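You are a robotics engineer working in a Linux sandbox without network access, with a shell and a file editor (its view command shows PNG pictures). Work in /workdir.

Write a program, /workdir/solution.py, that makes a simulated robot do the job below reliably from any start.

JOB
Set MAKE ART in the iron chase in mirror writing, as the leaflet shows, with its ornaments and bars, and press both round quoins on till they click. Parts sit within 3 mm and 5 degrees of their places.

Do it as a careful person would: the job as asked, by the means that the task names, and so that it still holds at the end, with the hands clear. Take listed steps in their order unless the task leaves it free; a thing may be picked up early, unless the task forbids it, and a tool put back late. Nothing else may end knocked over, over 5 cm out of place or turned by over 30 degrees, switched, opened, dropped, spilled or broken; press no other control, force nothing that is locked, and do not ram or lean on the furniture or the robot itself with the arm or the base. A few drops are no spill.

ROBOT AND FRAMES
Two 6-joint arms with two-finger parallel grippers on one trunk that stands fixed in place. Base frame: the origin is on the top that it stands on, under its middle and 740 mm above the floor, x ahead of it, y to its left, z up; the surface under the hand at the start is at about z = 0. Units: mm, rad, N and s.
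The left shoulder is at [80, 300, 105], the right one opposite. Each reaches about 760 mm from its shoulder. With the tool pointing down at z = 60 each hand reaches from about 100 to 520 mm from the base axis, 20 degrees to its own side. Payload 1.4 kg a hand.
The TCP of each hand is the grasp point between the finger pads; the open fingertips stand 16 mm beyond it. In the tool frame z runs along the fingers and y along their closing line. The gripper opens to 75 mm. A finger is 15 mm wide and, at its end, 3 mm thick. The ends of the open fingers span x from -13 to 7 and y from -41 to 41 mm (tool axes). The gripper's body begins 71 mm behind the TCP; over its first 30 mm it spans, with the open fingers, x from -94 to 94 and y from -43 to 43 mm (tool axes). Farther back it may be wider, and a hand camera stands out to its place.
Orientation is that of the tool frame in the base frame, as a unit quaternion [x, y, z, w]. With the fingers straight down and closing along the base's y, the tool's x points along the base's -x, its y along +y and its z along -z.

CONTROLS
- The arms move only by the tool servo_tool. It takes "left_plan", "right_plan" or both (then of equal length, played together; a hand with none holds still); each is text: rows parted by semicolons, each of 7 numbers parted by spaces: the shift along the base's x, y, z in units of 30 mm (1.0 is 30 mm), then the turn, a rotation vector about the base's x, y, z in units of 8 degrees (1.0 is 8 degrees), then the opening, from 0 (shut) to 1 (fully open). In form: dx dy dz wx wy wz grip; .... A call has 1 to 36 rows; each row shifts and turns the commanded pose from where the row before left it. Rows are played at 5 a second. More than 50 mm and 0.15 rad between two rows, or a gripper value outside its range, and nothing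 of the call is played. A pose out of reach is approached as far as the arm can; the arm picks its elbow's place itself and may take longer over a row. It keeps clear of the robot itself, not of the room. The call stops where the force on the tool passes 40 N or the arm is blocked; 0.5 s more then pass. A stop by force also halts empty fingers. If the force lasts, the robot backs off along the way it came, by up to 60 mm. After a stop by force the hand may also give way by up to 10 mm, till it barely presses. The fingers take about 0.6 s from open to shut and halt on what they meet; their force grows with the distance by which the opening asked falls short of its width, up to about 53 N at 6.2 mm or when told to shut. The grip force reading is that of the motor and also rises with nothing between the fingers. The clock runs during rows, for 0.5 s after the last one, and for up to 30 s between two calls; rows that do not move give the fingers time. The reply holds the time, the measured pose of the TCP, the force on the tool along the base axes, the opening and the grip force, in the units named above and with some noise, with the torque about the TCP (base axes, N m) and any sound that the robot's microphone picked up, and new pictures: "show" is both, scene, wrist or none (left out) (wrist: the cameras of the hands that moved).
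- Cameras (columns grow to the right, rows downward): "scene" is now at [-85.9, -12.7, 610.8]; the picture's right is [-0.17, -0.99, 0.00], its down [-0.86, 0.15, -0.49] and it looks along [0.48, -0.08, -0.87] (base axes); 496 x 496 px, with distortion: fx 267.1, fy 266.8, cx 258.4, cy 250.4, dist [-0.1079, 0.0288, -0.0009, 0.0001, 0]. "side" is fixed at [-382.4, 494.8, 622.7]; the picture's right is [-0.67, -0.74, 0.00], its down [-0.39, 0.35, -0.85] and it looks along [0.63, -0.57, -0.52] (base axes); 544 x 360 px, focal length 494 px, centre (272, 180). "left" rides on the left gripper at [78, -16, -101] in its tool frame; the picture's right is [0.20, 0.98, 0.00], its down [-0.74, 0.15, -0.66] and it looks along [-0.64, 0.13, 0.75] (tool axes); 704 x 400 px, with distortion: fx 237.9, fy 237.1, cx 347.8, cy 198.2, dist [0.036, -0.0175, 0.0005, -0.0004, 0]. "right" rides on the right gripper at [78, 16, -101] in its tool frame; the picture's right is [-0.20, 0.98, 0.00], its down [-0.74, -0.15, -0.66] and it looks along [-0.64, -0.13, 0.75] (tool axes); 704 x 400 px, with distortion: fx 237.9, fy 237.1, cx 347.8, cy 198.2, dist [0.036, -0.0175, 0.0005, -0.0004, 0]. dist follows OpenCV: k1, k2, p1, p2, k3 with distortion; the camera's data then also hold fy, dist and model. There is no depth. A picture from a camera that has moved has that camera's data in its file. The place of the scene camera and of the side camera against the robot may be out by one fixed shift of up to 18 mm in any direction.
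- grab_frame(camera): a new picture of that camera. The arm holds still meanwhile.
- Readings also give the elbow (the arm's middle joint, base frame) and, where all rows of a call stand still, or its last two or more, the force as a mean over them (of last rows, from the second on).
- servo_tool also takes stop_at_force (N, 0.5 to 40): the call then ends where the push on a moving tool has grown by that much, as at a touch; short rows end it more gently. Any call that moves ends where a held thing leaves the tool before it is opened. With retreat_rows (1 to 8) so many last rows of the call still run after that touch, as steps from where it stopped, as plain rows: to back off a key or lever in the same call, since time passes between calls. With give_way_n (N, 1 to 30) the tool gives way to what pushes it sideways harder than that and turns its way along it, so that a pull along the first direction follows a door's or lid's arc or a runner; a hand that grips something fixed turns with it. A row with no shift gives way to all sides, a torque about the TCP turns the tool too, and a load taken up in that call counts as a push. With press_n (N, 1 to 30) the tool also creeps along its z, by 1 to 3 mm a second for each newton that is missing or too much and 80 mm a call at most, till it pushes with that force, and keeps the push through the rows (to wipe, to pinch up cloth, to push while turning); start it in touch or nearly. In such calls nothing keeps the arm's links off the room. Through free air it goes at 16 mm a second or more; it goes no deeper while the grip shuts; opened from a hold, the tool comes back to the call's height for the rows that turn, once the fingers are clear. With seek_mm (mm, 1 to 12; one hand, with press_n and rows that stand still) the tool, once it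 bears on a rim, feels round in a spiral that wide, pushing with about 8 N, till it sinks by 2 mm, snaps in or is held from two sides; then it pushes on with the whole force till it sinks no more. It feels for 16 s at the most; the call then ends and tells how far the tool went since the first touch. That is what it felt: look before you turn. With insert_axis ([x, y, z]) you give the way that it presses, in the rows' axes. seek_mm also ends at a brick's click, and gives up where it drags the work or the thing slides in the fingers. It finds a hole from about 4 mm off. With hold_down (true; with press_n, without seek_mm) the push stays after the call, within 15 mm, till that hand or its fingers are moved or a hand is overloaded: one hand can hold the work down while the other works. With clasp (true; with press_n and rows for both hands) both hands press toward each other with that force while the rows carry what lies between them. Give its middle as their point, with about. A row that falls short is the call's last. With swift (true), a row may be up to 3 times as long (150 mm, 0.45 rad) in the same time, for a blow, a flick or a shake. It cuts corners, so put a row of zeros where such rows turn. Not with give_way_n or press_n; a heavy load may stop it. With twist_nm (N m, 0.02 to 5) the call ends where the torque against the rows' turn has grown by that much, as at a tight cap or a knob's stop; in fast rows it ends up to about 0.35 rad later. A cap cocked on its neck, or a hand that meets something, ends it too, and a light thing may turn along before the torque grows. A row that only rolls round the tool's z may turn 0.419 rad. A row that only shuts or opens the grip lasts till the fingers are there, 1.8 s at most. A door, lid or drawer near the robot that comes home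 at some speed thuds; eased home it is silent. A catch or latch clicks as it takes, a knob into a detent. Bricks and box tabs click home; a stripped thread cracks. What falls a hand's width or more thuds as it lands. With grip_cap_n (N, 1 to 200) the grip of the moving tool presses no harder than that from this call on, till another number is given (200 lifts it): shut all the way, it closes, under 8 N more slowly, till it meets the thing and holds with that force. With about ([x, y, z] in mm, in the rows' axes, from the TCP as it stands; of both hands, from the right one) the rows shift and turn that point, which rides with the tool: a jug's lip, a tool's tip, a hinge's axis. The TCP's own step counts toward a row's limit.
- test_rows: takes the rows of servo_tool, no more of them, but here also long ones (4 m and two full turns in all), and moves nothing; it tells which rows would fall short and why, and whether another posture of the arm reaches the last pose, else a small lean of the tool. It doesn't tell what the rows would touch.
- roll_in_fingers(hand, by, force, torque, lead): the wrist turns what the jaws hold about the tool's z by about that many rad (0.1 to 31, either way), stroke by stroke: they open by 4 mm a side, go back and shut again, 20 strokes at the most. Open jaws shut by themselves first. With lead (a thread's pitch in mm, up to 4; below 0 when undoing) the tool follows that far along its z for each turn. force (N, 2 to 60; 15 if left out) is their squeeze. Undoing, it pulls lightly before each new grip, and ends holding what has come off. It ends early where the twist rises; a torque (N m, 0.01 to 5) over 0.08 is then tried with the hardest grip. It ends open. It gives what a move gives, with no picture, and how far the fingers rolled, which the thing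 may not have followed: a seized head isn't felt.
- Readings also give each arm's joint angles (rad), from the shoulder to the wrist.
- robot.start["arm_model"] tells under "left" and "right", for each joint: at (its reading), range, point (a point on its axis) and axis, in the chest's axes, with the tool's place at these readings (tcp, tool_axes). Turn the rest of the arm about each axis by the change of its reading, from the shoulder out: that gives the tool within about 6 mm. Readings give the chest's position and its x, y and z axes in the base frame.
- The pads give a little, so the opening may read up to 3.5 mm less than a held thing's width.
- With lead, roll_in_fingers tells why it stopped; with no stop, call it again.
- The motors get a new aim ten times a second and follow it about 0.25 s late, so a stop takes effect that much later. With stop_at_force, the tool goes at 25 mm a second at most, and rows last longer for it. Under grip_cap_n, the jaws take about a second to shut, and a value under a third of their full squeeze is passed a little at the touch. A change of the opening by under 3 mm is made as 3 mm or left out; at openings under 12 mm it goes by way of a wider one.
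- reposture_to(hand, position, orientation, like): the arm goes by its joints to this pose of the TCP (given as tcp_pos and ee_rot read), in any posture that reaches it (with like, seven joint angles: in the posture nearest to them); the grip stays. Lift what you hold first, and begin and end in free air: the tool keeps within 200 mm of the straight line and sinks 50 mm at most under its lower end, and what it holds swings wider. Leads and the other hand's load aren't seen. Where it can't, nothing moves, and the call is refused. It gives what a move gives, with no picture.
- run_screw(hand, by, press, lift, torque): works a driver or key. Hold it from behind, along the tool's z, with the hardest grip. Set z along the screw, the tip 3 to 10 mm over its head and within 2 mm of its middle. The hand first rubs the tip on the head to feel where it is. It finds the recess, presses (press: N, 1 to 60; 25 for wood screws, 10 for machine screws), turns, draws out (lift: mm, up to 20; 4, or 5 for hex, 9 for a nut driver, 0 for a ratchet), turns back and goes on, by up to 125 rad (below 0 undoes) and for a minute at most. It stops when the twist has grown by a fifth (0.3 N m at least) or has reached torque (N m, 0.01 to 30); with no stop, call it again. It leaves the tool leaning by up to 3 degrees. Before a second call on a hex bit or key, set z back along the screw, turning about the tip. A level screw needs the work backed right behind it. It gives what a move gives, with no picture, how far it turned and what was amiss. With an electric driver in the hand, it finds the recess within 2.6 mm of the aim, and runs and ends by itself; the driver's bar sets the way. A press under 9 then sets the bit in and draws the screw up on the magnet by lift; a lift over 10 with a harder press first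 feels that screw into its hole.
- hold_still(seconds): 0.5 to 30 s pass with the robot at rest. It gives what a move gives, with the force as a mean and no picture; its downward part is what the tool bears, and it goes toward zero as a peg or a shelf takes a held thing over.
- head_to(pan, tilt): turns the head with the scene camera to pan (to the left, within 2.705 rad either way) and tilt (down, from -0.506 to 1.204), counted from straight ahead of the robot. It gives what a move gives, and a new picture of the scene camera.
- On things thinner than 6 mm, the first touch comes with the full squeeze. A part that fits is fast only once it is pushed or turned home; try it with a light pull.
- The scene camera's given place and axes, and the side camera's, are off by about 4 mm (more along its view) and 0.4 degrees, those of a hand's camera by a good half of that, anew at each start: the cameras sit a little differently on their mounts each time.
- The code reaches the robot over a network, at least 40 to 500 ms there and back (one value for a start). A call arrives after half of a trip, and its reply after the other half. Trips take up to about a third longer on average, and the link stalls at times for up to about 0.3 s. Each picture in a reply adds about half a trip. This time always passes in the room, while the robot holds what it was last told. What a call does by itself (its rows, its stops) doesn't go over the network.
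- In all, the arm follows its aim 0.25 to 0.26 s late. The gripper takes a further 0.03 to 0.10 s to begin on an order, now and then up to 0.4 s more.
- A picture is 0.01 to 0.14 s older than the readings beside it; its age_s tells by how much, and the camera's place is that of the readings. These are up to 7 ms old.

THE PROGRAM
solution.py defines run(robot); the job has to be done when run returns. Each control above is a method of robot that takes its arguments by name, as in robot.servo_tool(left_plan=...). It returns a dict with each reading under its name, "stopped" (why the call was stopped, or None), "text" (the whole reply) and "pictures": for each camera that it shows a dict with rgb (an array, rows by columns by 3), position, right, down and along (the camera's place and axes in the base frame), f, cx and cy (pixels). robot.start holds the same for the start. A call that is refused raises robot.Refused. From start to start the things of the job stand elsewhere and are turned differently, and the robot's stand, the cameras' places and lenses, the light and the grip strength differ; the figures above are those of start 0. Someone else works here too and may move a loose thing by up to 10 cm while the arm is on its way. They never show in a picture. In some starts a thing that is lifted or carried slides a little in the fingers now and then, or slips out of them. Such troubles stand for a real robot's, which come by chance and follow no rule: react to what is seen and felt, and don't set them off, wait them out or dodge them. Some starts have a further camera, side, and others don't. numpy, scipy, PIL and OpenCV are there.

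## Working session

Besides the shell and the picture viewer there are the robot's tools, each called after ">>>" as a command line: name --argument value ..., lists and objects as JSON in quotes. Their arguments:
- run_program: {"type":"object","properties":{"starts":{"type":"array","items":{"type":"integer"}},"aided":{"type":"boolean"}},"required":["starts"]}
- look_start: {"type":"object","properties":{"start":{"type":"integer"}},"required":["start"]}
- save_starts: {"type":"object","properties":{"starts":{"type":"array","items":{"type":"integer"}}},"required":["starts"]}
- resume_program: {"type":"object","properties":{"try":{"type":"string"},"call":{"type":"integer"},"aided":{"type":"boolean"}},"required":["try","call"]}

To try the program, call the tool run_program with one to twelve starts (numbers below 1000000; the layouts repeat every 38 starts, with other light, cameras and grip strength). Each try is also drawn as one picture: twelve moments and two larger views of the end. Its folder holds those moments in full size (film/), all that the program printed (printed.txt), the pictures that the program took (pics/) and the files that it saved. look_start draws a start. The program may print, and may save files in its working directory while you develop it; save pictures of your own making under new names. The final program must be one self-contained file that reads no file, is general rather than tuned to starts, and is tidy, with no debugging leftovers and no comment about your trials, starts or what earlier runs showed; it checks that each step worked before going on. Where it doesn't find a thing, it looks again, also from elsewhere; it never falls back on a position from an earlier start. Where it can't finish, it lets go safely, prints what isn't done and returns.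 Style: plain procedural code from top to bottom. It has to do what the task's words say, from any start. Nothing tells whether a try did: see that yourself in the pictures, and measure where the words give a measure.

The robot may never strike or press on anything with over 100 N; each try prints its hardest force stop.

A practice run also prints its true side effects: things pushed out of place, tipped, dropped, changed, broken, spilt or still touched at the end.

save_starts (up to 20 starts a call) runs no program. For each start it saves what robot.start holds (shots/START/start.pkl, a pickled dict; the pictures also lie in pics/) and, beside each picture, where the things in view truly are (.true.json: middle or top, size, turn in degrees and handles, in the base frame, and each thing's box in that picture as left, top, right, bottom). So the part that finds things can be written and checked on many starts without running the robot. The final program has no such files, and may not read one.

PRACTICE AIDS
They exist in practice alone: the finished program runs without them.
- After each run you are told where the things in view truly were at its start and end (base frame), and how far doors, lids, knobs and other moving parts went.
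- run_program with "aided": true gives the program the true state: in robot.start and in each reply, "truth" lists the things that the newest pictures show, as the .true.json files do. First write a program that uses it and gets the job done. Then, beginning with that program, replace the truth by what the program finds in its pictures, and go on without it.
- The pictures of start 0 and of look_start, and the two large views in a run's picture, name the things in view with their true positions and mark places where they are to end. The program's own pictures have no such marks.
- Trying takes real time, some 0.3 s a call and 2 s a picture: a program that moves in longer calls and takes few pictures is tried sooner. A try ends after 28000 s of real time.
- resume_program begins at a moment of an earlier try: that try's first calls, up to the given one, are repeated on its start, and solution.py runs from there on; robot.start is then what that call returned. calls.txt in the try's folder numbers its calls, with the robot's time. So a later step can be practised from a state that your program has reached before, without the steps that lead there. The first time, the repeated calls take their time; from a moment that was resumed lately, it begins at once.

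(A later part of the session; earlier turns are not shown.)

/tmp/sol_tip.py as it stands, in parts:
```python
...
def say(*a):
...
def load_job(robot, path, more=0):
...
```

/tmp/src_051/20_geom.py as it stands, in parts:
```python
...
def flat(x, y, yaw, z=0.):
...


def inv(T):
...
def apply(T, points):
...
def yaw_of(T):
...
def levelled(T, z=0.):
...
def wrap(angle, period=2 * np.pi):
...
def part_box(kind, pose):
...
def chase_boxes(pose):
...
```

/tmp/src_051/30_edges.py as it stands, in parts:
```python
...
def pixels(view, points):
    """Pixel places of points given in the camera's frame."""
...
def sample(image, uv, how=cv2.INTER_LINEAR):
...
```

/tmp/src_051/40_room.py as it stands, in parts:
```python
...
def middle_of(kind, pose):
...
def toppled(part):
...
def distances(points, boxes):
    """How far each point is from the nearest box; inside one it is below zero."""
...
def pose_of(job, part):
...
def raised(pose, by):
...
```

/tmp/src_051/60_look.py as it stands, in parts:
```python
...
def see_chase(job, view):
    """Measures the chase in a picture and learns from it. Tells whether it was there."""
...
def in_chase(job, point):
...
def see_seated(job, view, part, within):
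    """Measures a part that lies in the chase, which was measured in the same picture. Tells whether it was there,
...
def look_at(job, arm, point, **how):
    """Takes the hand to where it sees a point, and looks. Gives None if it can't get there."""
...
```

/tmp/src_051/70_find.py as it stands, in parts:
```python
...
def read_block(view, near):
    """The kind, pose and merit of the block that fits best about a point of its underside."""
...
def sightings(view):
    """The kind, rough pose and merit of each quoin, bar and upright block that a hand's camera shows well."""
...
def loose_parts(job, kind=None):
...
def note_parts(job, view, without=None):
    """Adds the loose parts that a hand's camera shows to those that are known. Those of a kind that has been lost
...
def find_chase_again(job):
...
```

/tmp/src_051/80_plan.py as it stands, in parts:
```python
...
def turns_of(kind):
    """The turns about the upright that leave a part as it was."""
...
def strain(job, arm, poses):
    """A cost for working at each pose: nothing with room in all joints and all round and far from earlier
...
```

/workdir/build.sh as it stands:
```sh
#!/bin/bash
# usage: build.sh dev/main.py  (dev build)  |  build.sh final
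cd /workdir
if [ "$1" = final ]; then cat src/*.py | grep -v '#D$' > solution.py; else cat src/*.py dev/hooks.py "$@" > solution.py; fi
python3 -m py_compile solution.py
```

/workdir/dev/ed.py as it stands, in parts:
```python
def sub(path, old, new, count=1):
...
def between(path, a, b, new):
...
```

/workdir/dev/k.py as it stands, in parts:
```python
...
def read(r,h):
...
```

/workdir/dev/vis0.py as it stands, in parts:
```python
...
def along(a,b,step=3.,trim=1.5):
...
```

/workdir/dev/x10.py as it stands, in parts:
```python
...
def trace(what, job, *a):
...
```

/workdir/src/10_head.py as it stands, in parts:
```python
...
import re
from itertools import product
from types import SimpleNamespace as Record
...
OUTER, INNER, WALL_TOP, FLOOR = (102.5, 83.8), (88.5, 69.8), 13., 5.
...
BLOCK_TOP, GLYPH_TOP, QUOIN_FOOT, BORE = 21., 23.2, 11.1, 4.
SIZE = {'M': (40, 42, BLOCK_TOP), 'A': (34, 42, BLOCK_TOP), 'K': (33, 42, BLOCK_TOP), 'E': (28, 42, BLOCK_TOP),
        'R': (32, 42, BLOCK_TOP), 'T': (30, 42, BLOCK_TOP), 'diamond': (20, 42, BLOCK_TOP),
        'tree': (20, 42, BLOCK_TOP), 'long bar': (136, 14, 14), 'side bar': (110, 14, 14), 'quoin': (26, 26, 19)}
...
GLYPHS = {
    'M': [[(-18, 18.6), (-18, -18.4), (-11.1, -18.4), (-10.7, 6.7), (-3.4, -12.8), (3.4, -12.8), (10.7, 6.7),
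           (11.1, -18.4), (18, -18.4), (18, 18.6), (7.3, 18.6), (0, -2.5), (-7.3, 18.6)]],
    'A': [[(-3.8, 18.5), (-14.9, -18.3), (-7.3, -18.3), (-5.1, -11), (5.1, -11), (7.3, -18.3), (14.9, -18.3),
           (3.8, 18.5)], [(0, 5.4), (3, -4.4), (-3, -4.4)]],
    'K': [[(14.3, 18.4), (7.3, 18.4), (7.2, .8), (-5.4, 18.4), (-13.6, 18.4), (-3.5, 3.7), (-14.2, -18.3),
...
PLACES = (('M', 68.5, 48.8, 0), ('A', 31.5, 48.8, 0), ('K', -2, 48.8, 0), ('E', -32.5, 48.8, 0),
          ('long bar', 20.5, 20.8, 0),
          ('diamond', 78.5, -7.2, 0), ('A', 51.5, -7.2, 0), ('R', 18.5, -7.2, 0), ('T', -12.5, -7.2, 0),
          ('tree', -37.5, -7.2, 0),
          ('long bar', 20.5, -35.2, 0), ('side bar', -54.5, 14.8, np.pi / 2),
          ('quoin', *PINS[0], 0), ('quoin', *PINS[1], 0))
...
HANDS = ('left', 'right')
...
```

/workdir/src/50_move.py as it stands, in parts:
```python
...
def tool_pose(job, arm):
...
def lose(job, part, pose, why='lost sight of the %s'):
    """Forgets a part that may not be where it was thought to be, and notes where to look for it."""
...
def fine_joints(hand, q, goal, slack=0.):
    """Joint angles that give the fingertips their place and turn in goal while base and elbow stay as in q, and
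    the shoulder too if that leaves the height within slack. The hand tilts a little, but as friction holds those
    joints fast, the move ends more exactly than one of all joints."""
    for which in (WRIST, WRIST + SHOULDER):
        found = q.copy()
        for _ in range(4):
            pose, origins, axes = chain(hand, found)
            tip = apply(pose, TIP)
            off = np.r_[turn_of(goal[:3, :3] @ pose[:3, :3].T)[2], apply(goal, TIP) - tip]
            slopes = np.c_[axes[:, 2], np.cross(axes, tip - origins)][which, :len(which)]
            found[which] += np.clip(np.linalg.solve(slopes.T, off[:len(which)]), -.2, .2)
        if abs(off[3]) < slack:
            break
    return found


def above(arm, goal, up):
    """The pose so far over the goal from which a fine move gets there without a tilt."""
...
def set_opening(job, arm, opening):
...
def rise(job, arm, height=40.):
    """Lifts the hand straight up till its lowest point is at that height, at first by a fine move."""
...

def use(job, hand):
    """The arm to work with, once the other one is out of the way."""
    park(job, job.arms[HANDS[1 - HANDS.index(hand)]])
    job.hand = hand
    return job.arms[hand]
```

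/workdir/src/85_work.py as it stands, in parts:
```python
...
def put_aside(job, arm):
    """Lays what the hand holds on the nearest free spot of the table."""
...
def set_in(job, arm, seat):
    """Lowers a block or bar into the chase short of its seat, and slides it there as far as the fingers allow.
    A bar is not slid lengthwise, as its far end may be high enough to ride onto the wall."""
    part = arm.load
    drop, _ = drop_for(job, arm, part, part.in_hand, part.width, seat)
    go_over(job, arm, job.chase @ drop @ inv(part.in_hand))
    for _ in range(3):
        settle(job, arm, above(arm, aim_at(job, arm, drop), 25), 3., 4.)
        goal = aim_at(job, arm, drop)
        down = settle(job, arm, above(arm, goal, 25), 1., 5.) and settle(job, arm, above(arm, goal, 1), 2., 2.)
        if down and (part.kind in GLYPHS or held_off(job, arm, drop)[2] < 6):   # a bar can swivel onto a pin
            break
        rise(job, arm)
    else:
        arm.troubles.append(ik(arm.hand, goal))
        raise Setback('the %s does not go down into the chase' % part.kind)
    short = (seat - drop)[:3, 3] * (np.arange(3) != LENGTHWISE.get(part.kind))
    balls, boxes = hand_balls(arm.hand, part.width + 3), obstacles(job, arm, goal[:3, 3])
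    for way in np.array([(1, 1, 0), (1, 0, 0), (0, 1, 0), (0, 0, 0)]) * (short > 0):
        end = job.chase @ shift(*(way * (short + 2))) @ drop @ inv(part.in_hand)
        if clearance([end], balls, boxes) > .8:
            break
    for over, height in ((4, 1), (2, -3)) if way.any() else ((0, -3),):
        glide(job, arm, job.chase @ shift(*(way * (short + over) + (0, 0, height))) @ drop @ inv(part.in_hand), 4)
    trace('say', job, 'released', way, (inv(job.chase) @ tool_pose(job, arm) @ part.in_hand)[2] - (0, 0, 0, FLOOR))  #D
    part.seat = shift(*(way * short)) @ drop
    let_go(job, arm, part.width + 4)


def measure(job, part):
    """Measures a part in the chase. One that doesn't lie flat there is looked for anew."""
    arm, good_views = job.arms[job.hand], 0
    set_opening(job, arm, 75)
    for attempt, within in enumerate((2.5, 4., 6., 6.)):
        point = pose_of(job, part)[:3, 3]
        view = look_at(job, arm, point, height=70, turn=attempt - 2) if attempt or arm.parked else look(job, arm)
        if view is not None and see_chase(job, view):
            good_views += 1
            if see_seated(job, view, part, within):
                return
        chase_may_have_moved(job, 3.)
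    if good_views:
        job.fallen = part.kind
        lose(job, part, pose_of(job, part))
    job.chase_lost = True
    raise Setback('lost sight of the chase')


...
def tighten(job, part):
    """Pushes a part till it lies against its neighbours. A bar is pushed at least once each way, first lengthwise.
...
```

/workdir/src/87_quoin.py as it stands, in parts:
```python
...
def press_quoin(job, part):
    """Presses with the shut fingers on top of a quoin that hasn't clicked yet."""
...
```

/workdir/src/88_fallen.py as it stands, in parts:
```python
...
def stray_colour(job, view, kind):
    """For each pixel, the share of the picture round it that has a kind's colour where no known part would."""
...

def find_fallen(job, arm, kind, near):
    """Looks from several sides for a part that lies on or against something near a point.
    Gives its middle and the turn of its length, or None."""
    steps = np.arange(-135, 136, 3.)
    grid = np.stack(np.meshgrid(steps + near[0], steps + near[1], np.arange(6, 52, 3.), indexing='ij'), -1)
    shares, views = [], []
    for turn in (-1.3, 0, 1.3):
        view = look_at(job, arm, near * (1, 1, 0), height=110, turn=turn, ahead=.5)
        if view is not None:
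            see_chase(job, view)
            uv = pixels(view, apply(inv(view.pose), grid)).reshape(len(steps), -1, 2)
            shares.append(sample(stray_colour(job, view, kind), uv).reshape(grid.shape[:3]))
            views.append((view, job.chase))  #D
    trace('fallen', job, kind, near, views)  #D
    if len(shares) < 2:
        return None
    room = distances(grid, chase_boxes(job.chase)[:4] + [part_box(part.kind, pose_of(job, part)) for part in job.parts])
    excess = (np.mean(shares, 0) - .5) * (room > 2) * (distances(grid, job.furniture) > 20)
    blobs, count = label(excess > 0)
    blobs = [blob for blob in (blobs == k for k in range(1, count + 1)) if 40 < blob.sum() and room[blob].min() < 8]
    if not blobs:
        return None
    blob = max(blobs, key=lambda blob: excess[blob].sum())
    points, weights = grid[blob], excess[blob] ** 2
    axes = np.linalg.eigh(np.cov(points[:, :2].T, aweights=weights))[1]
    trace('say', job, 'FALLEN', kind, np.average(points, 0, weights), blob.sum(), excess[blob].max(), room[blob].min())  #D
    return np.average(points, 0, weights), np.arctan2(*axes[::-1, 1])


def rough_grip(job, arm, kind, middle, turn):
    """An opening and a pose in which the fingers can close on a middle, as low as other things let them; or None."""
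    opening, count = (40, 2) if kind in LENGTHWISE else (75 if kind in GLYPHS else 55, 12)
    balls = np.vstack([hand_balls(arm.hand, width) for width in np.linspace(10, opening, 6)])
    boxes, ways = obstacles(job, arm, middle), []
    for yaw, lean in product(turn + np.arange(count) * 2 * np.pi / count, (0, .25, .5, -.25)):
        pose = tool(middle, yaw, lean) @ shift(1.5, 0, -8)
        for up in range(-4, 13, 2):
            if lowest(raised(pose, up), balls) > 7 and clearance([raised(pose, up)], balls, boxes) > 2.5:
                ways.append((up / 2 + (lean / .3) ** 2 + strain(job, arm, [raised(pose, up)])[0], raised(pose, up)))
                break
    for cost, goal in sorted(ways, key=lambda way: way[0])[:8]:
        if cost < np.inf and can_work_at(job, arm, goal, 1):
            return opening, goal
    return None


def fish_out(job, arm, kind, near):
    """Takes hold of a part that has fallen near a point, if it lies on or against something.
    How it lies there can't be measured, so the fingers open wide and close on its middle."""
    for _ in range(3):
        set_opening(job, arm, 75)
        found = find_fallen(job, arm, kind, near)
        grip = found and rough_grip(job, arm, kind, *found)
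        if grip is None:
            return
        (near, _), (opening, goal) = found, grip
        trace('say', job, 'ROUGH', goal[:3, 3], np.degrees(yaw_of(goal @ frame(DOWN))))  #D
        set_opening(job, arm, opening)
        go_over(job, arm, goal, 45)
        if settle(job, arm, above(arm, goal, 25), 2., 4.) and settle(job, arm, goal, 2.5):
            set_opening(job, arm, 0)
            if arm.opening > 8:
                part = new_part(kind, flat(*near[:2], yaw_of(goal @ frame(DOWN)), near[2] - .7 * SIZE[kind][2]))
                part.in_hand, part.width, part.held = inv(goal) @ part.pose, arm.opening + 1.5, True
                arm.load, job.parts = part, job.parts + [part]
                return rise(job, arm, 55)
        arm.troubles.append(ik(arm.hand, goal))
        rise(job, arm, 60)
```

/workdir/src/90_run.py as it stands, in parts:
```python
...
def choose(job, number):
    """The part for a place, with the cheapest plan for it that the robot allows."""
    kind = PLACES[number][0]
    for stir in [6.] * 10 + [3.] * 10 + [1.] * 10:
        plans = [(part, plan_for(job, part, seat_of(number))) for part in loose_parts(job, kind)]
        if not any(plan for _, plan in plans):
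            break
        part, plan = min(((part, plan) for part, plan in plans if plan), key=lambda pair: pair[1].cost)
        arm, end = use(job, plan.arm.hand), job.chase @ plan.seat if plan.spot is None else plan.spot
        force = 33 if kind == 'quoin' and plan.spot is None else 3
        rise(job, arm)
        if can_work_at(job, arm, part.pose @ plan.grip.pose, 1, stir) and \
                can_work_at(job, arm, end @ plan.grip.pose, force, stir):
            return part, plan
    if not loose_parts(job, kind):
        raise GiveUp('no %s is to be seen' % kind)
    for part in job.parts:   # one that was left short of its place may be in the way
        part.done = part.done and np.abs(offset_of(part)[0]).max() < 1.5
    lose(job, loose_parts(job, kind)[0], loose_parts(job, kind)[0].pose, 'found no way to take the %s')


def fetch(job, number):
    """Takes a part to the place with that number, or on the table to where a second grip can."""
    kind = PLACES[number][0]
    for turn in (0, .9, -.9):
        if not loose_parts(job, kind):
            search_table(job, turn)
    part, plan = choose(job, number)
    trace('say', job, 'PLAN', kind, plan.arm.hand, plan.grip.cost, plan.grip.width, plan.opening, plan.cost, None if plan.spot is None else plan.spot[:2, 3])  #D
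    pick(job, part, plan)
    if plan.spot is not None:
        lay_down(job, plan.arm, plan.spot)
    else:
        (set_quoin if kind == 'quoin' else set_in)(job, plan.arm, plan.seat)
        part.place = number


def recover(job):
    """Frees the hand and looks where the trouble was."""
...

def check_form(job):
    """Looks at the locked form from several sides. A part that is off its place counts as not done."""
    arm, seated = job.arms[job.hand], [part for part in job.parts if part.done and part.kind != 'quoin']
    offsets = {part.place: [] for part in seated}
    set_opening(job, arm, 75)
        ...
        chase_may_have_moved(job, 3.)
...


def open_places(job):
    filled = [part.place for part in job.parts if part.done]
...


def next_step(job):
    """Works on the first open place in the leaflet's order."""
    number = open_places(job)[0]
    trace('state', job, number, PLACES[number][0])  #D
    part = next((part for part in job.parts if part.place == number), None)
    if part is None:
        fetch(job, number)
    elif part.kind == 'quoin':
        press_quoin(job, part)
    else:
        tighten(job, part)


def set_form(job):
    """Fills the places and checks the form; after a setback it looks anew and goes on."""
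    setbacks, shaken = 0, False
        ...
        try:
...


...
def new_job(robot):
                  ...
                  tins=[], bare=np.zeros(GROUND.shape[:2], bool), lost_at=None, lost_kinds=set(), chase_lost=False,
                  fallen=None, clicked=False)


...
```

```bash
cd /workdir && cat > dev/w10.py <<'E'
exec(open('/workdir/dev/lib.py').read())
NAMES = {'letter %s block' % k.lower(): k for k in 'MAKERT'}
NAMES.update({'diamond ornament block': 'diamond', 'tree ornament block': 'tree', 'long spacing bar': 'long bar', 'side bar': 'side bar', 'round quoin': 'quoin'})
import __main__
for f in sorted(glob.glob('/workdir/runs/052_*/fallen_*.pkl')):
    kind,near,views,jv,truth=pickle.load(open(f,'rb'))
    if kind not in GLYPHS: continue
    job=Record(**jv)
    tc=[t for t in truth if t['name']=='iron chase'][0]
    C=flat(*tc['centre'][:2],np.radians(tc['yaw'])); 
    if abs(wrap(yaw_of(C)-yaw_of(job.chase)))>1.5: C=C@flat(0,0,np.pi)
    into=job.chase@inv(C)
    ts=[(apply(into,t['centre']),t['tilt']) for t in truth if NAMES.get(t['name'])==kind]
    ts=[t for t in ts if not any(p.kind==kind and np.linalg.norm(middle_of(kind,pose_of(job,p))-t[0])<8 for p in job.parts)]
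    if not ts: continue
    t=ts[0]
    print(f[-24:],kind,t[0].round(0),t[1])
    for level in (WALL_TOP,FLOOR+14,FLOOR+GLYPH_TOP):
        R=[read_block(v,np.r_[t[0][:2]+(12,-8),level]) for v,c in views]
        print('    ',level,[(k,(P[:2,3]-t[0][:2]).round(0).tolist(),round(float(m),2)) for k,P,m in R])
E
python3 dev/w10.py
```

```text
tart3013/fallen_0134.pkl A [221. -64.  16.] 90
     13.0 [('A', [27.0, 13.0], 0.4), ('E', [-2.0, 13.0], 0.31), ('A', [15.0, 13.0], 0.49)]
     19.0 [('K', [14.0, 12.0], 0.32), ('E', [-2.0, 13.0], 0.25), ('A', [10.0, 12.0], 0.49)]
     28.2 [('T', [16.0, 13.0], 0.27), ('T', [-2.0, 13.0], 0.16), ('T', [32.0, 4.0], 0.53)]
tart3013/fallen_0632.pkl tree [284. -21.  40.] 0
     13.0 [('tree', [-6.0, -6.0], 0.9), ('tree', [8.0, -5.0], 0.91), ('tree', [10.0, 7.0], 0.88)]
     19.0 [('tree', [-3.0, -4.0], 0.94), ('tree', [4.0, -2.0], 0.9), ('tree', [6.0, 4.0], 0.88)]
     28.2 [('tree', [0.0, 1.0], 0.93), ('tree', [-2.0, 2.0], 0.87), ('tree', [0.0, -0.0], 0.87)]
tart3014/fallen_0519.pkl A [ 391. -156.   39.] 0
     13.0 [('A', [4.0, -8.0], 0.87), ('A', [10.0, 2.0], 0.87), ('A', [2.0, 10.0], 0.86)]
     19.0 [('A', [3.0, -5.0], 0.91), ('A', [6.0, 2.0], 0.91), ('A', [2.0, 6.0], 0.9)]
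     28.2 [('A', [0.0, 1.0], 0.92), ('A', [0.0, 1.0], 0.92), ('A', [2.0, -0.0], 0.91)]
tart3015/fallen_0199.pkl A [197. -10.  22.] 21
     13.0 [('A', [3.0, -2.0], 0.85), ('A', [0.0, -3.0], 0.77), ('A', [-2.0, -3.0], 0.85)]
     19.0 [('A', [6.0, -0.0], 0.84), ('A', [-3.0, 1.0], 0.74), ('A', [-6.0, -3.0], 0.83)]
     28.2 [('A', [9.0, 4.0], 0.79), ('A', [-8.0, 6.0], 0.67), ('T', [27.0, -8.0], 0.67)]
tart3015/fallen_0832.pkl tree [123. -88.  40.] 0
     13.0 [('tree', [-8.0, -5.0], 0.84), ('tree', [4.0, -11.0], 0.91), ('tree', [10.0, -0.0], 0.87)]
     19.0 [('tree', [-3.0, -4.0], 0.88), ('tree', [3.0, -6.0], 0.93), ('tree', [8.0, -0.0], 0.86)]
     28.2 [('tree', [3.0, -0.0], 0.88), ('tree', [2.0, 1.0], 0.91), ('tree', [2.0, -0.0], 0.85)]
tart3016/fallen_0526.pkl A [ 382. -248.   32.] 77
     13.0 [('T', [-9.0, 12.0], 0.53), ('E', [-9.0, 7.0], 0.47), ('A', [4.0, -14.0], 0.72)]
     19.0 [('T', [-9.0, 13.0], 0.47), ('E', [-8.0, -6.0], 0.44), ('A', [3.0, -19.0], 0.72)]
     28.2 [('E', [-3.0, 13.0], 0.39), ('E', [-9.0, -5.0], 0.36), ('A', [2.0, -23.0], 0.72)]
tart3016/fallen_0691.pkl R [ 210. -248.   25.] 0
     13.0 [('R', [0.0, 1.0], 0.91), ('R', [2.0, 1.0], 0.91), ('R', [0.0, 1.0], 0.87)]
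     19.0 [('R', [-2.0, 4.0], 0.94), ('R', [-3.0, -0.0], 0.91), ('R', [0.0, -4.0], 0.86)]
     28.2 [('R', [-4.0, 10.0], 0.86), ('R', [-8.0, -0.0], 0.86), ('R', [2.0, -8.0], 0.81)]
tart3017/fallen_0205.pkl E [ 427. -206.   25.] 0
     13.0 [('E', [0.0, 2.0], 0.93), ('E', [0.0, 1.0], 0.92), ('E', [2.0, 1.0], 0.9)]
     19.0 [('E', [-2.0, 6.0], 0.91), ('E', [-4.0, 1.0], 0.91), ('E', [0.0, -4.0], 0.92)]
     28.2 [('E', [-4.0, 12.0], 0.84), ('E', [-9.0, 1.0], 0.68), ('E', [-2.0, -10.0], 0.76)]
tart3017/fallen_0460.pkl T [ 531. -277.   21.] 90
     13.0 [('T', [14.0, 4.0], 0.72), ('T', [33.0, -29.0], 0.51), ('T', [12.0, -22.0], 0.58)]
     19.0 [('T', [12.0, 7.0], 0.65), ('T', [28.0, -17.0], 0.54), ('T', [9.0, -26.0], 0.59)]
     28.2 [('T', [9.0, 12.0], 0.61), ('T', [16.0, -16.0], 0.54), ('T', [6.0, -29.0], 0.55)]
tart3018/fallen_0356.pkl A [415.  71.  40.] 0
     13.0 [('A', [-2.0, -10.0], 0.88), ('diamond', [6.0, 8.0], 0.28), ('A', [4.0, 6.0], 0.9)]
     19.0 [('A', [0.0, -4.0], 0.9), ('diamond', [3.0, 10.0], 0.26), ('A', [3.0, 4.0], 0.93)]
     28.2 [('A', [2.0, 4.0], 0.92), ('diamond', [-2.0, 13.0], 0.19), ('A', [0.0, 1.0], 0.94)]
tart3018/fallen_0439.pkl R [336.  52.  39.] 0
     13.0 [('R', [0.0, -6.0], 0.87), ('R', [10.0, -4.0], 0.83), ('R', [10.0, 8.0], 0.82)]
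     19.0 [('R', [2.0, -2.0], 0.88), ('R', [6.0, -2.0], 0.86), ('R', [6.0, 4.0], 0.85)]
     28.2 [('R', [2.0, 2.0], 0.93), ('R', [0.0, 2.0], 0.87), ('R', [0.0, 1.0], 0.86)]
tart3019/fallen_0188.pkl A [ 349. -119.   11.] 180
     13.0 [('T', [-3.0, 7.0], 0.37), ('E', [2.0, -29.0], -0.18), ('T', [-9.0, -8.0], 0.42)]
     19.0 [('T', [-6.0, 7.0], 0.35), ('E', [2.0, -29.0], -0.4), ('T', [-3.0, -29.0], 0.39)]
     28.2 [('T', [-9.0, 7.0], 0.25), ('T', [6.0, -29.0], -0.74), ('T', [-9.0, -26.0], 0.27)]
tart3019/fallen_0463.pkl A [ 366. -116.   12.] 180
     13.0 [('T', [10.0, -29.0], 0.4), ('T', [-2.0, 13.0], 0.36), ('T', [-9.0, 6.0], 0.26)]
     19.0 [('E', [3.0, -26.0], 0.5), ('T', [24.0, -29.0], 0.33), ('E', [-9.0, 7.0], -0.14)]
     28.2 [('diamond', [0.0, -29.0], 0.52), ('T', [2.0, -29.0], 0.45), ('T', [-9.0, -29.0], -0.28)]
tart3019/fallen_0585.pkl R [ 367. -338.   24.] 56
     13.0 [('T', [10.0, -6.0], 0.67), ('A', [4.0, -12.0], 0.65), ('A', [-3.0, -11.0], 0.57)]
     19.0 [('T', [9.0, -2.0], 0.67), ('A', [3.0, -10.0], 0.65), ('A', [-4.0, -14.0], 0.57)]
     28.2 [('T', [9.0, 6.0], 0.66), ('A', [-2.0, -6.0], 0.64), ('A', [-8.0, -18.0], 0.57)]
tart3020/fallen_0229.pkl E [416.  62.  24.] 0
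     13.0 [('E', [3.0, 2.0], 0.87), ('E', [2.0, 1.0], 0.88), ('E', [0.0, -0.0], 0.91)]
     19.0 [('E', [4.0, 8.0], 0.88), ('E', [-4.0, 4.0], 0.84), ('E', [-3.0, -5.0], 0.86)]
     28.2 [('A', [-2.0, -28.0], 0.7), ('E', [-9.0, 7.0], 0.6), ('E', [-9.0, -14.0], 0.74)]
tart3020/fallen_0535.pkl tree [388. 138.  11.] 0
     13.0 [('T', [0.0, -28.0], -0.57), ('T', [-9.0, -29.0], -0.72), ('T', [4.0, -22.0], -0.91)]
     19.0 [('T', [2.0, -28.0], -0.57), ('T', [-9.0, -29.0], -0.76), ('T', [0.0, -29.0], -0.91)]
     28.2 [('T', [-3.0, -29.0], -0.54), ('T', [-9.0, -29.0], -0.8), ('T', [-6.0, -28.0], -0.92)]
tart3021/fallen_0460.pkl A [ 351. -132.   40.] 0
     13.0 [('T', [-9.0, -26.0], 0.51), ('A', [12.0, 6.0], 0.85), ('A', [0.0, 13.0], 0.86)]
     19.0 [('E', [4.0, -22.0], 0.49), ('A', [8.0, 4.0], 0.87), ('A', [0.0, 8.0], 0.89)]
     28.2 [('E', [-2.0, -16.0], 0.5), ('A', [-2.0, -0.0], 0.9), ('A', [-2.0, -0.0], 0.87)]
tart3021/fallen_0592.pkl T [ 304. -189.   20.] 90
     13.0 [('R', [33.0, -17.0], 0.82), ('R', [33.0, -23.0], 0.85), ('E', [28.0, -28.0], 0.63)]
     19.0 [('R', [32.0, -14.0], 0.81), ('R', [28.0, -24.0], 0.78), ('T', [22.0, -12.0], 0.61)]
     28.2 [('R', [27.0, -8.0], 0.67), ('T', [8.0, -8.0], 0.7), ('T', [21.0, -20.0], 0.6)]
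tart3023/fallen_0154.pkl A [370. 205.  24.] 32
     13.0 [('A', [3.0, 2.0], 0.62), ('T', [-6.0, -4.0], 0.4), ('A', [3.0, -0.0], 0.61)]
     19.0 [('A', [2.0, 7.0], 0.61), ('T', [-9.0, -2.0], 0.36), ('A', [2.0, -4.0], 0.58)]
     28.2 [('A', [0.0, 13.0], 0.56), ('A', [-8.0, 6.0], 0.29), ('A', [-2.0, -8.0], 0.52)]
tart3023/fallen_0168.pkl A [398. 214.  12.] 0
     13.0 [('A', [-4.0, 10.0], 0.89), ('A', [-9.0, 2.0], 0.81), ('A', [-8.0, -5.0], 0.69)]
     19.0 [('A', [-4.0, 13.0], 0.8), ('T', [-9.0, -2.0], 0.45), ('A', [-9.0, -10.0], 0.45)]
     28.2 [('T', [-3.0, 13.0], 0.33), ('T', [-9.0, -6.0], 0.0), ('T', [-9.0, -6.0], 0.14)]
tart3023/fallen_0758.pkl tree [175. 269.  20.] 90
     13.0 [('T', [18.0, 1.0], 0.31), ('T', [30.0, 12.0], 0.35), ('K', [33.0, -5.0], 0.29)]
     19.0 [('T', [33.0, -28.0], 0.43), ('T', [26.0, 10.0], 0.35), ('K', [33.0, -6.0], 0.31)]
     28.2 [('T', [32.0, -18.0], 0.42), ('T', [21.0, 13.0], 0.34), ('K', [33.0, -10.0], 0.3)]
tart3024/fallen_0216.pkl E [294. -93.  20.] 90
     13.0 [('T', [22.0, 8.0], 0.54), ('A', [32.0, -5.0], 0.55), ('A', [16.0, -20.0], 0.62)]
     19.0 [('T', [24.0, 13.0], 0.52), ('A', [27.0, 1.0], 0.54), ('A', [12.0, -20.0], 0.62)]
     28.2 [('T', [32.0, 12.0], 0.43), ('T', [16.0, 12.0], 0.52), ('T', [-8.0, -16.0], 0.62)]
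tart3024/fallen_0581.pkl R [253.   5.  24.] 0
     13.0 [('R', [3.0, 1.0], 0.9), ('R', [2.0, -0.0], 0.92), ('R', [2.0, -0.0], 0.92)]
     19.0 [('R', [5.0, 4.0], 0.9), ('R', [-1.0, 2.0], 0.9), ('R', [-3.0, -2.0], 0.9)]
     28.2 [('R', [6.0, 8.0], 0.83), ('R', [-7.0, 8.0], 0.84), ('R', [-9.0, -4.0], 0.74)]
```

```bash
cd /workdir && cp -r src /tmp/src_052 && cat dev/ed.py && python3 - <<'E'
exec(open('dev/ed.py').read())
import re
p='src/88_fallen.py'; s=open(p).read()
a=s.index('def find_fallen'); b=s.index('def rough_grip')
s=s[:a]+'''def read_fallen(views, kind, near, known):
    """The middle and turn of a block that shows its glyph about a point, at a height where two views agree; or None."""
    pairs = []
    for level in (0, FLOOR, WALL_TOP, FLOOR + SIZE['long bar'][2], FLOOR + GLYPH_TOP):
        reads = [read_block(view, np.r_[near[:2], level]) for view in views]
        pairs += combinations([pose for found, pose, merit in reads
                               if found == kind and merit > .75 and distances(middle_of(kind, pose), known) > 5], 2)
    apart = [np.linalg.norm((a - b)[:2, 3]) for a, b in pairs]
    if not pairs or min(apart) > 4:
        return None
    a, b = pairs[np.argmin(apart)]
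    return middle_of(kind, (a + b) / 2), yaw_of(a)


def find_fallen(job, arm, kind, near):
    """Looks from several sides for a part that lies on or against something near a point.
    Gives its middle and the turn of its length, or None."""
    steps = np.arange(-135, 136, 3.)
    grid = np.stack(np.meshgrid(steps + near[0], steps + near[1], np.arange(6, 52, 3.), indexing='ij'), -1)
    shares, views = [], []
    for turn in (-1.3, 0, 1.3):
        view = look_at(job, arm, near * (1, 1, 0), height=110, turn=turn, ahead=.5)
        if view is not None:
            see_chase(job, view)
            uv = pixels(view, apply(inv(view.pose), grid)).reshape(len(steps), -1, 2)
            shares.append(sample(stray_colour(job, view, kind), uv).reshape(grid.shape[:3]))
            views.append(view)
    trace('fallen', job, kind, near, [(view, None) for view in views])  #D
    if len(views) < 2:
        return None
    known = chase_boxes(job.chase)[:4] + [part_box(part.kind, pose_of(job, part)) for part in job.parts]
    room = distances(grid, known)
    excess = (np.mean(shares, 0) - .5) * (room > 2) * (distances(grid, job.furniture) > 20)
    blobs, count = label(excess > 0)
    blobs = [blob for blob in (blobs == k for k in range(1, count + 1)) if 40 < blob.sum() and room[blob].min() < 8]
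    if not blobs:
        return None
    blob = max(blobs, key=lambda blob: excess[blob].sum())
    points, weights = grid[blob], excess[blob] ** 2
    middle, axes = np.average(points, 0, weights), np.linalg.eigh(np.cov(points[:, :2].T, aweights=weights))[1]
    trace('say', job, 'FALLEN', kind, middle, blob.sum(), excess[blob].max(), room[blob].min())  #D
    return kind in GLYPHS and read_fallen(views, kind, middle, known) or (middle, np.arctan2(*axes[::-1, 1]))


'''+s[b:]
s=s.replace('''                ways.append((up / 2 + (lean / .3) ** 2 + strain(job, arm, [raised(pose, up)])[0], raised(pose, up)))
''','''                cost = up / 2 + (lean / .3) ** 2 + 2 * abs(np.sin(2 * (yaw - turn)))
                ways.append((cost + strain(job, arm, [raised(pose, up)])[0], raised(pose, up)))
''')
s=s.replace('''def fish_out(job, arm, kind, near):''','def fish_out(job, kind, near):')
s=s.replace('''    for _ in range(3):
        set_opening(job, arm, 75)
        found = find_fallen(job, arm, kind, near)
        grip = found and rough_grip(job, arm, kind, *found)
        if grip is None:
            return
        (near, _), (opening, goal) = found, grip
''','''    for _ in range(4):
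        arm = job.arms[job.hand]
        set_opening(job, arm, 75)
        found = find_fallen(job, arm, kind, near)
        if found is None:
            return
        near, grip = found[0], rough_grip(job, arm, kind, *found)
        if grip is None:
            use(job, other_hand(arm.hand))
            continue
        opening, goal = grip
''')
open(p,'w').write(s)
p='src/10_head.py'; s=open(p).read(); s=s.replace('import product','import combinations, product'); open(p,'w').write(s)
p='src/50_move.py'; s=open(p).read()
s=s.replace('''def use(job, hand):''','''def other_hand(hand):
    return HANDS[1 - HANDS.index(hand)]


def use(job, hand):''').replace('job.arms[HANDS[1 - HANDS.index(hand)]]','job.arms[other_hand(hand)]')
open(p,'w').write(s)

p='src/85_work.py'; s=open(p).read()
s=s.replace('''def measure(job, part):''','''def see_strayed(job, view, part):
    """Looks for a part of the form that has been shoved well off its seat. Tells whether it was there."""
    seat, others = part.seat, [pose_of(job, other) for other in job.parts if other.kind == part.kind and other is not part]
    for kind, pose, _ in sightings(view):
        taken = any(np.linalg.norm((other - pose)[:2, 3]) < 15 for other in others)
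        if kind == part.kind and in_chase(job, pose[:3, 3]) and not taken:
            guesses = [levelled(inv(job.chase) @ pose, FLOOR) @ turn for turn in turns_of(kind)]
            part.seat = min(guesses, key=lambda guess: abs(yaw_of(inv(seat) @ guess)))
            if see_seated(job, view, part, 4.):
                return True
    part.seat = seat
    return False


def measure(job, part):''')
s=s.replace('''            if see_seated(job, view, part, within):
                return''','''            if see_seated(job, view, part, within) or attempt > 1 and see_strayed(job, view, part):
                return''')
open(p,'w').write(s)

p='src/90_run.py'; s=open(p).read()
a=s.index('    if not loose_parts(job, kind):\n        raise GiveUp'); b=s.index('def fetch')
s=s[:a]+'''    job.fallen, job.misses = kind, job.misses + 1
    if loose_parts(job, kind):
        job.unsure = True   # a part that was left short of its place may be in the way
        lose(job, loose_parts(job, kind)[0], loose_parts(job, kind)[0].pose, 'found no way to take the %s')
    job.lost_at = job.chase[:3, 3]
    job.lost_kinds.add(kind)
    raise (Setback if job.misses < 8 else GiveUp)('no %s is to be seen' % kind)


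'''+s[b:]
open(p,'w').write(s)
E
grep -n "def recover" -A45 src/90_run.py | head -5
```

```text
def sub(path, old, new, count=1):
    s=open(path).read(); assert old in s, (path, old); open(path,'w').write(s.replace(old,new,count))
def between(path, a, b, new):
    s=open(path).read(); i=s.index(a); j=s.index(b,i) if b else len(s); open(path,'w').write(s[:i]+new+s[j:])
66:def recover(job):
67-    """Frees the hand and looks where the trouble was."""
68-    arm = job.arms[job.hand]
69-    rise(job, arm)
70-    if job.chase_lost:
```

```bash
cd /workdir && python3 - <<'E'
exec(open('dev/ed.py').read())
p='src/90_run.py'
between(p,"    job.fallen, job.misses = kind","def fetch",'''    job.fallen = kind
    if loose_parts(job, kind):
        job.unsure = True   # a part that was left short of its place may be in the way
        lose(job, loose_parts(job, kind)[0], loose_parts(job, kind)[0].pose, 'found no way to take the %s')
    job.lost_at, job.vain_searches = job.chase[:3, 3], job.vain_searches + 1
    job.lost_kinds.add(kind)
    raise (Setback if job.vain_searches < 4 else GiveUp)('no %s is to be seen' % kind)


''')
s=open(p).read()
a=s.index('def recover'); b=s.index('def check_form'); c=s.index('def open_places')
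check=s[b:c]
check=check.replace('"""Looks at the locked form from several sides.','"""Looks at the form from several sides.')
s=s[:a]+check+'''def recover(job):
    """Frees the hand and looks where the trouble was, and at the form if that may have been disturbed."""
    job.unsure |= in_chase(job, tool_pose(job, job.arms[job.hand])[:3, 3])
    rise(job, job.arms[job.hand])
    if job.chase_lost:
        find_chase_again(job)
    if job.fallen is not None:
        kind, job.fallen = job.fallen, None
        fish_out(job, kind, job.lost_at)
    arm = job.arms[job.hand]
    if arm.load is not None:
        part = arm.load
        put_aside(job, arm)
        lose(job, part, part.pose, 'the %s was laid aside and has to be read anew')
    set_opening(job, arm, 75)
    if job.lost_at is not None:
        view, job.lost_at = look_at(job, arm, job.lost_at), None
        if view is not None:
            note_parts(job, view)
    if job.unsure and any(part.done for part in job.parts):
        check_form(job)
    job.unsure = False


'''+s[c:]
open(p,'w').write(s)
between(p,'def next_step','def set_form','''def next_step(job):
    """Works on the first open place in the leaflet's order. Of several parts that lie short of their places the
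    last comes first, as it pushes the others along."""
    number, placed = open_places(job)[0], {part.place: part for part in job.parts}
    trace('state', job, number, PLACES[number][0])  #D
    short = list(takewhile(bool, map(placed.get, open_places(job))))
    if not short:
        fetch(job, number)
    elif short[-1].kind == 'quoin':
        press_quoin(job, short[-1])
    else:
        tighten(job, short[-1])


''')
sub(p,'fallen=None, clicked=False','fallen=None, unsure=False, vain_searches=0, clicked=False')
sub('src/10_head.py','combinations, product','combinations, product, takewhile')
sub('src/88_fallen.py','''        opening, goal = grip
''','''        (opening, goal), job.unsure = grip, True
''')
sub('src/85_work.py','''    seat, others = part.seat, [pose_of(job, other) for other in job.parts if other.kind == part.kind and other is not part]
''','''    seat = part.seat
    others = [pose_of(job, other) for other in job.parts if other.kind == part.kind and other is not part]
''')
E
ls runs/052_start3014/ | grep state | tr '\n' ' '; cat dev/x9.py; cat dev/main.py; grep -n "" runs/052_start3014/calls.txt | sed -n '530,538p' | cut -c1-120
```

```text
state_0041.pkl state_0109.pkl state_0121.pkl state_0135.pkl state_0158.pkl state_0192.pkl state_0206.pkl state_0220.pkl state_0241.pkl state_0253.pkl state_0284.pkl state_0320.pkl state_0332.pkl state_0369.pkl state_0397.pkl state_0424.pkl state_0443.pkl state_0469.pkl state_0493.pkl state_0536.pkl state_0564.pkl state_0605.pkl state_0632.pkl state_0669.pkl state_0674.pkl state_0679.pkl state_0684.pkl state_0689.pkl state_0694.pkl state_0699.pkl state_0704.pkl state_0709.pkl state_0714.pkl state_0719.pkl state_0724.pkl state_0729.pkl state_0734.pkl state_0739.pkl state_0744.pkl state_0749.pkl def resumed(job):
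    if job.robot.start['t'] < 100: return job
    fresh = job.arms
    job = load_job(job.robot, '/workdir/runs/049_start2042/state_0966.pkl')
    for hand, arm in job.arms.items():
        arm.q, arm.aim, arm.opening, arm.asked, arm.parked, arm.troubles = fresh[hand].q, fresh[hand].aim, fresh[hand].opening, 75., False, []
    job.parts = [p for p in job.parts if p.place is not None]
    bar = next(p for p in job.parts if p.place == 10)
    bar.done, bar.pushes = False, [0]
    job.lost_kinds, job.hand = {'quoin'}, 'right'
    chase_may_have_moved(job, 5.)
    return job
RESUME = None
def resumed(job):
    return load_job(job.robot, RESUME) if RESUME else job
530:530 899.4 s servo_tool
531:531 901.0 s servo_tool
532:532 903.3 s servo_tool
533:533 905.1 s servo_tool
534:534 906.7 s servo_tool
535:535 908.9 s servo_tool
536:536 909.6 s servo_tool
537:537 912.8 s test_rows
538:538 914.4 s servo_tool
```

```bash
cd /workdir && cat > dev/x11.py <<'E'
def resumed(job):
    job = load_job(job.robot, '/workdir/runs/052_start3014/state_0536.pkl')
    job.unsure = True
    say('PARTS', [(p.kind, p.place, p.pose[:2, 3].round()) for p in job.parts])
    recover(job)
    return job
E
./build.sh dev/main.py dev/x11.py && echo ok
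```

```text
ok
```

>>> resume_program --try "052_start3014" --call 536 --aided true

```text
start 3014: the program ran to its end; ended at 2232 s after 670 calls; force stops 0; side effects: none; picture: runs/053_start3014/film.png
truly, at the start (base frame, mm): iron chase middle [338.0, -131.0, 8.0], turned -94.0 degrees; letter m block middle [369.0, 94.0, 12.0], turned -148.0 degrees; letter a block middle [566.0, 111.0, 12.0], turned 179.0 degrees; letter k block middle [559.0, -5.0, 12.0], turned 36.0 degrees; letter e block middle [195.0, 285.0, 12.0], turned -32.0 degrees; diamond ornament block middle [301.0, 49.0, 12.0], turned 15.0 degrees; letter a block middle [323.0, 172.0, 12.0], turned 179.0 degrees; letter r block middle [250.0, 189.0, 12.0], turned -61.0 degrees; letter t block middle [107.0, 25.0, 12.0], turned 93.0 degrees; tree ornament block middle [480.0, -102.0, 12.0], turned 91.0 degrees; long spacing bar middle [315.0, -345.0, 7.0], turned -161.0 degrees; long spacing bar middle [277.0, -273.0, 7.0], turned 180.0 degrees; side bar middle [137.0, -122.0, 7.0], turned 88.0 degrees; round quoin middle [196.0, -419.0, 10.0], turned -126.0 degrees; round quoin middle [419.0, -394.0, 10.0], turned -122.0 degrees; leaflet middle [644.0, -271.0, 133.0], turned -96.0 degrees
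truly, at the end (base frame, mm): iron chase middle [338.0, -131.0, 8.0], turned -94.0 degrees; letter m block middle [382.0, -203.0, 17.0], turned -94.0 degrees; letter a block middle [313.0, -307.0, 12.0], turned 59.0 degrees; letter k block middle [387.0, -133.0, 17.0], turned -94.0 degrees; letter e block middle [389.0, -102.0, 17.0], turned -94.0 degrees; diamond ornament block middle [323.0, -209.0, 17.0], turned 87.0 degrees; letter a block middle [384.0, -166.0, 17.0], turned -94.0 degrees; letter r block middle [250.0, 189.0, 12.0], turned -61.0 degrees; letter t block middle [107.0, 25.0, 12.0], turned 93.0 degrees; tree ornament block middle [480.0, -102.0, 12.0], turned 91.0 degrees; long spacing bar middle [432.0, -285.0, 7.0], turned -150.0 degrees; long spacing bar middle [357.0, -153.0, 12.0], turned -94.0 degrees; side bar middle [137.0, -122.0, 7.0], turned 88.0 degrees; round quoin middle [196.0, -419.0, 10.0], turned -126.0 degrees; round quoin middle [419.0, -394.0, 10.0], turned -122.0 degrees; leaflet middle [644.0, -271.0, 133.0], turned -96.0 degrees
Trying again: the A was turned over and has to be read anew
Trying again: the A was turned over and has to be read anew
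Trying again: the A was turned over and has to be read anew
Trying again: found no way to take the A
Trying again: found no way to take the A
Trying again: found no way to take the A
Trying again: found no way to take the A
Trying again: found no way to take the A
Trying again: found no way to take the A
Trying again: found no way to take the A
Trying again: found no way to take the A
Trying again: found no way to take the A
Trying again: found no way to take the A
Trying again: found no way to take the A
Trying again: found no way to take the A
Trying again: found no way to take the A
Trying again: found no way to take the A
Trying again: found no way to take the A
Trying again: found no way to take the A
Trying again: found no way to take the A
Trying again: found no way to take the A
Trying again: found no way to take the A
Trying again: found no way to take the A
Trying again: found no way to take the A
Trying again: found no way to take the A
Stopped: too many setbacks
Not done: the A of place 7
Not done: the R of place 8
Not done: the T of place 9
Not done: the tree of place 10
Not done: the long bar of place 11
Not done: the side bar of place 12
Not done: the quoin of place 13
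Not done: the quoin of place 14
```

```bash
cd /workdir && grep -v -E "send|travel|TEXT|settle|fit |reads|bore" runs/053_start3014/trace.txt | cut -c1-330 | head -70; python3 - <<'E'
exec(open('/workdir/dev/lib.py').read())
f=sorted(glob.glob('/workdir/runs/053_start3014/state_*.pkl'))[-3]
job=Record(**pickle.load(open(f,'rb')))
for p in job.parts: print(p.kind,p.place,p.done,(inv(job.chase)@pose_of(job,p))[:3,3], toppled(p))
E
```

```text
[536 0s] PARTS [('M', 0, array([365., 102.])), ('E', 3, array([219.,  51.])), ('K', 2, array([ 461., -221.])), ('A', 1, array([218.,  82.])), ('long bar', 4, array([ 272., -269.])), ('T', None, array([99., 31.])), ('diamond', 5, array([295.,  55.])), ('tree', None, array([476., -95.])), ('quoin', None, array([ 415., -389.])), ('
[540 916s]  look #1 right
[542 922s]  look #2 right
[544 925s]  look #3 right
[544 925s] OVERHANG long bar 30 0.27
[546 932s]  look #4 right
[546 932s] check M 3 [inf inf inf]
[546 932s] check E 4 [0.77 0.2  0.31]
[546 932s] check K 4 [0.36 0.17 0.12]
[546 932s] check A 4 [inf inf inf]
[546 932s] check long bar 4 [inf inf inf]
[546 932s] check diamond 3 [inf inf inf]
[546 932s] STATE 0 M
[548 934s]  look #5 right
[550 937s]  look #6 right
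[552 942s]  look #7 right
[552 942s] gaps diamond [-0.04 35.34] 0.73
[556 950s]  look #8 right
[569 967s]  look #9 right
[569 967s] gaps diamond [1.96 1.75] 2.37
[572 972s]  look #10 right
[581 988s]  look #11 right
[581 988s] gaps diamond [-0.08  1.83] 0.09
[584 993s]  look #12 right
[592 1007s]  look #13 right
[592 1007s] gaps diamond [-0.2   1.18] 0.76
[592 1007s] STATE 0 M
[594 1010s]  look #14 right
[594 1010s] OVERHANG long bar -7 0.78
[594 1010s] gaps long bar [3.89 6.83] 5.97
[597 1014s]  look #15 right
[605 1029s]  look #16 right
[605 1029s] gaps long bar [ 5.51 -0.17] 0.17
[607 1034s]  look #17 right
[616 1050s]  look #18 right
[616 1050s] gaps long bar [-0.16 -0.33] -0.05
[616 1050s] STATE 0 M
[618 1052s]  look #19 right
[618 1052s] gaps A [ 2.86 -0.98] 0.42
[618 1052s] STATE 0 M
[620 1057s]  look #20 right
[620 1057s] gaps M [ 2.67 -1.12] 0.55
[620 1057s] STATE 6 A
[621 1061s] PLAN A right 2.54 34 54 10.48 [ 309.37 -279.63]
[624 1070s]  look #21 right
[624 1070s] OVERHANG long bar -12 0.87
[630 1080s]  look #22 right
[632 1087s]  look #23 right
[636 1094s] SETBACK the A was turned over and has to be read anew
[640 1102s]  look #24 right
[640 1102s] OVERHANG long bar -3 0.97
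[640 1102s] wood 1.0
[640 1102s] lie A (3.141592653589793, 0, 0) 0.87701994 0.87
[640 1102s] lie A (1.5707963267948966, 0, 0) 0.8101357 0
[640 1102s] lie A (0, 1.5707963267948966, 0) 0.79473686 0
[640 1102s] STATE 6 A
[640 1102s] PLAN A right 2.13 42 62 9.37 [ 304.76 -319.07]
[643 1111s]  look #25 right
[643 1111s] wood 1.0
[650 1123s]  look #26 right
[654 1131s]  look #27 right
[658 1139s] SETBACK the A was turned over and has to be read anew
[661 1147s]  look #28 right
[661 1147s] lie A (3.141592653589793, 0, 0) 0.5718236 0
[661 1147s] lie A (1.5707963267948966, 0, 0) 0.93593234 0.67
[661 1147s] lie A (0, 1.5707963267948966, 0) 0.9324013 0.91
[661 1147s] STATE 6 A
[661 1147s] PLAN A right 1.7 21.0 41.0 9.11 [ 319.09 -285.25]
[664 1153s]  look #29 right
[671 1165s]  look #30 right
M 0 True [68.5 48.8  5. ] False
E 3 True [-32.5  48.8   5. ] False
K 2 True [-2.  48.8  5. ] False
A 1 True [31.5 48.8  5. ] False
long bar 4 True [20.5 20.8  5. ] False
T None False [-143.69 -241.86    0.2 ] False
diamond 5 True [78.5 -7.2  5. ] False
R None False [-315.68 -107.16    1.59] False
long bar None False [ 20.49 -19.63   3.63] False
quoin None False [ 297.74 -122.36   -1.6 ] False
side bar None False [   3.47 -201.55   -0.59] False
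A None False [179.29 -13.01  -0.72] False
long bar None False [149.37 103.29  -0.52] False
quoin None False [258.59  95.82   0.02] False
tree None False [-35.57 139.65   1.07] False
```

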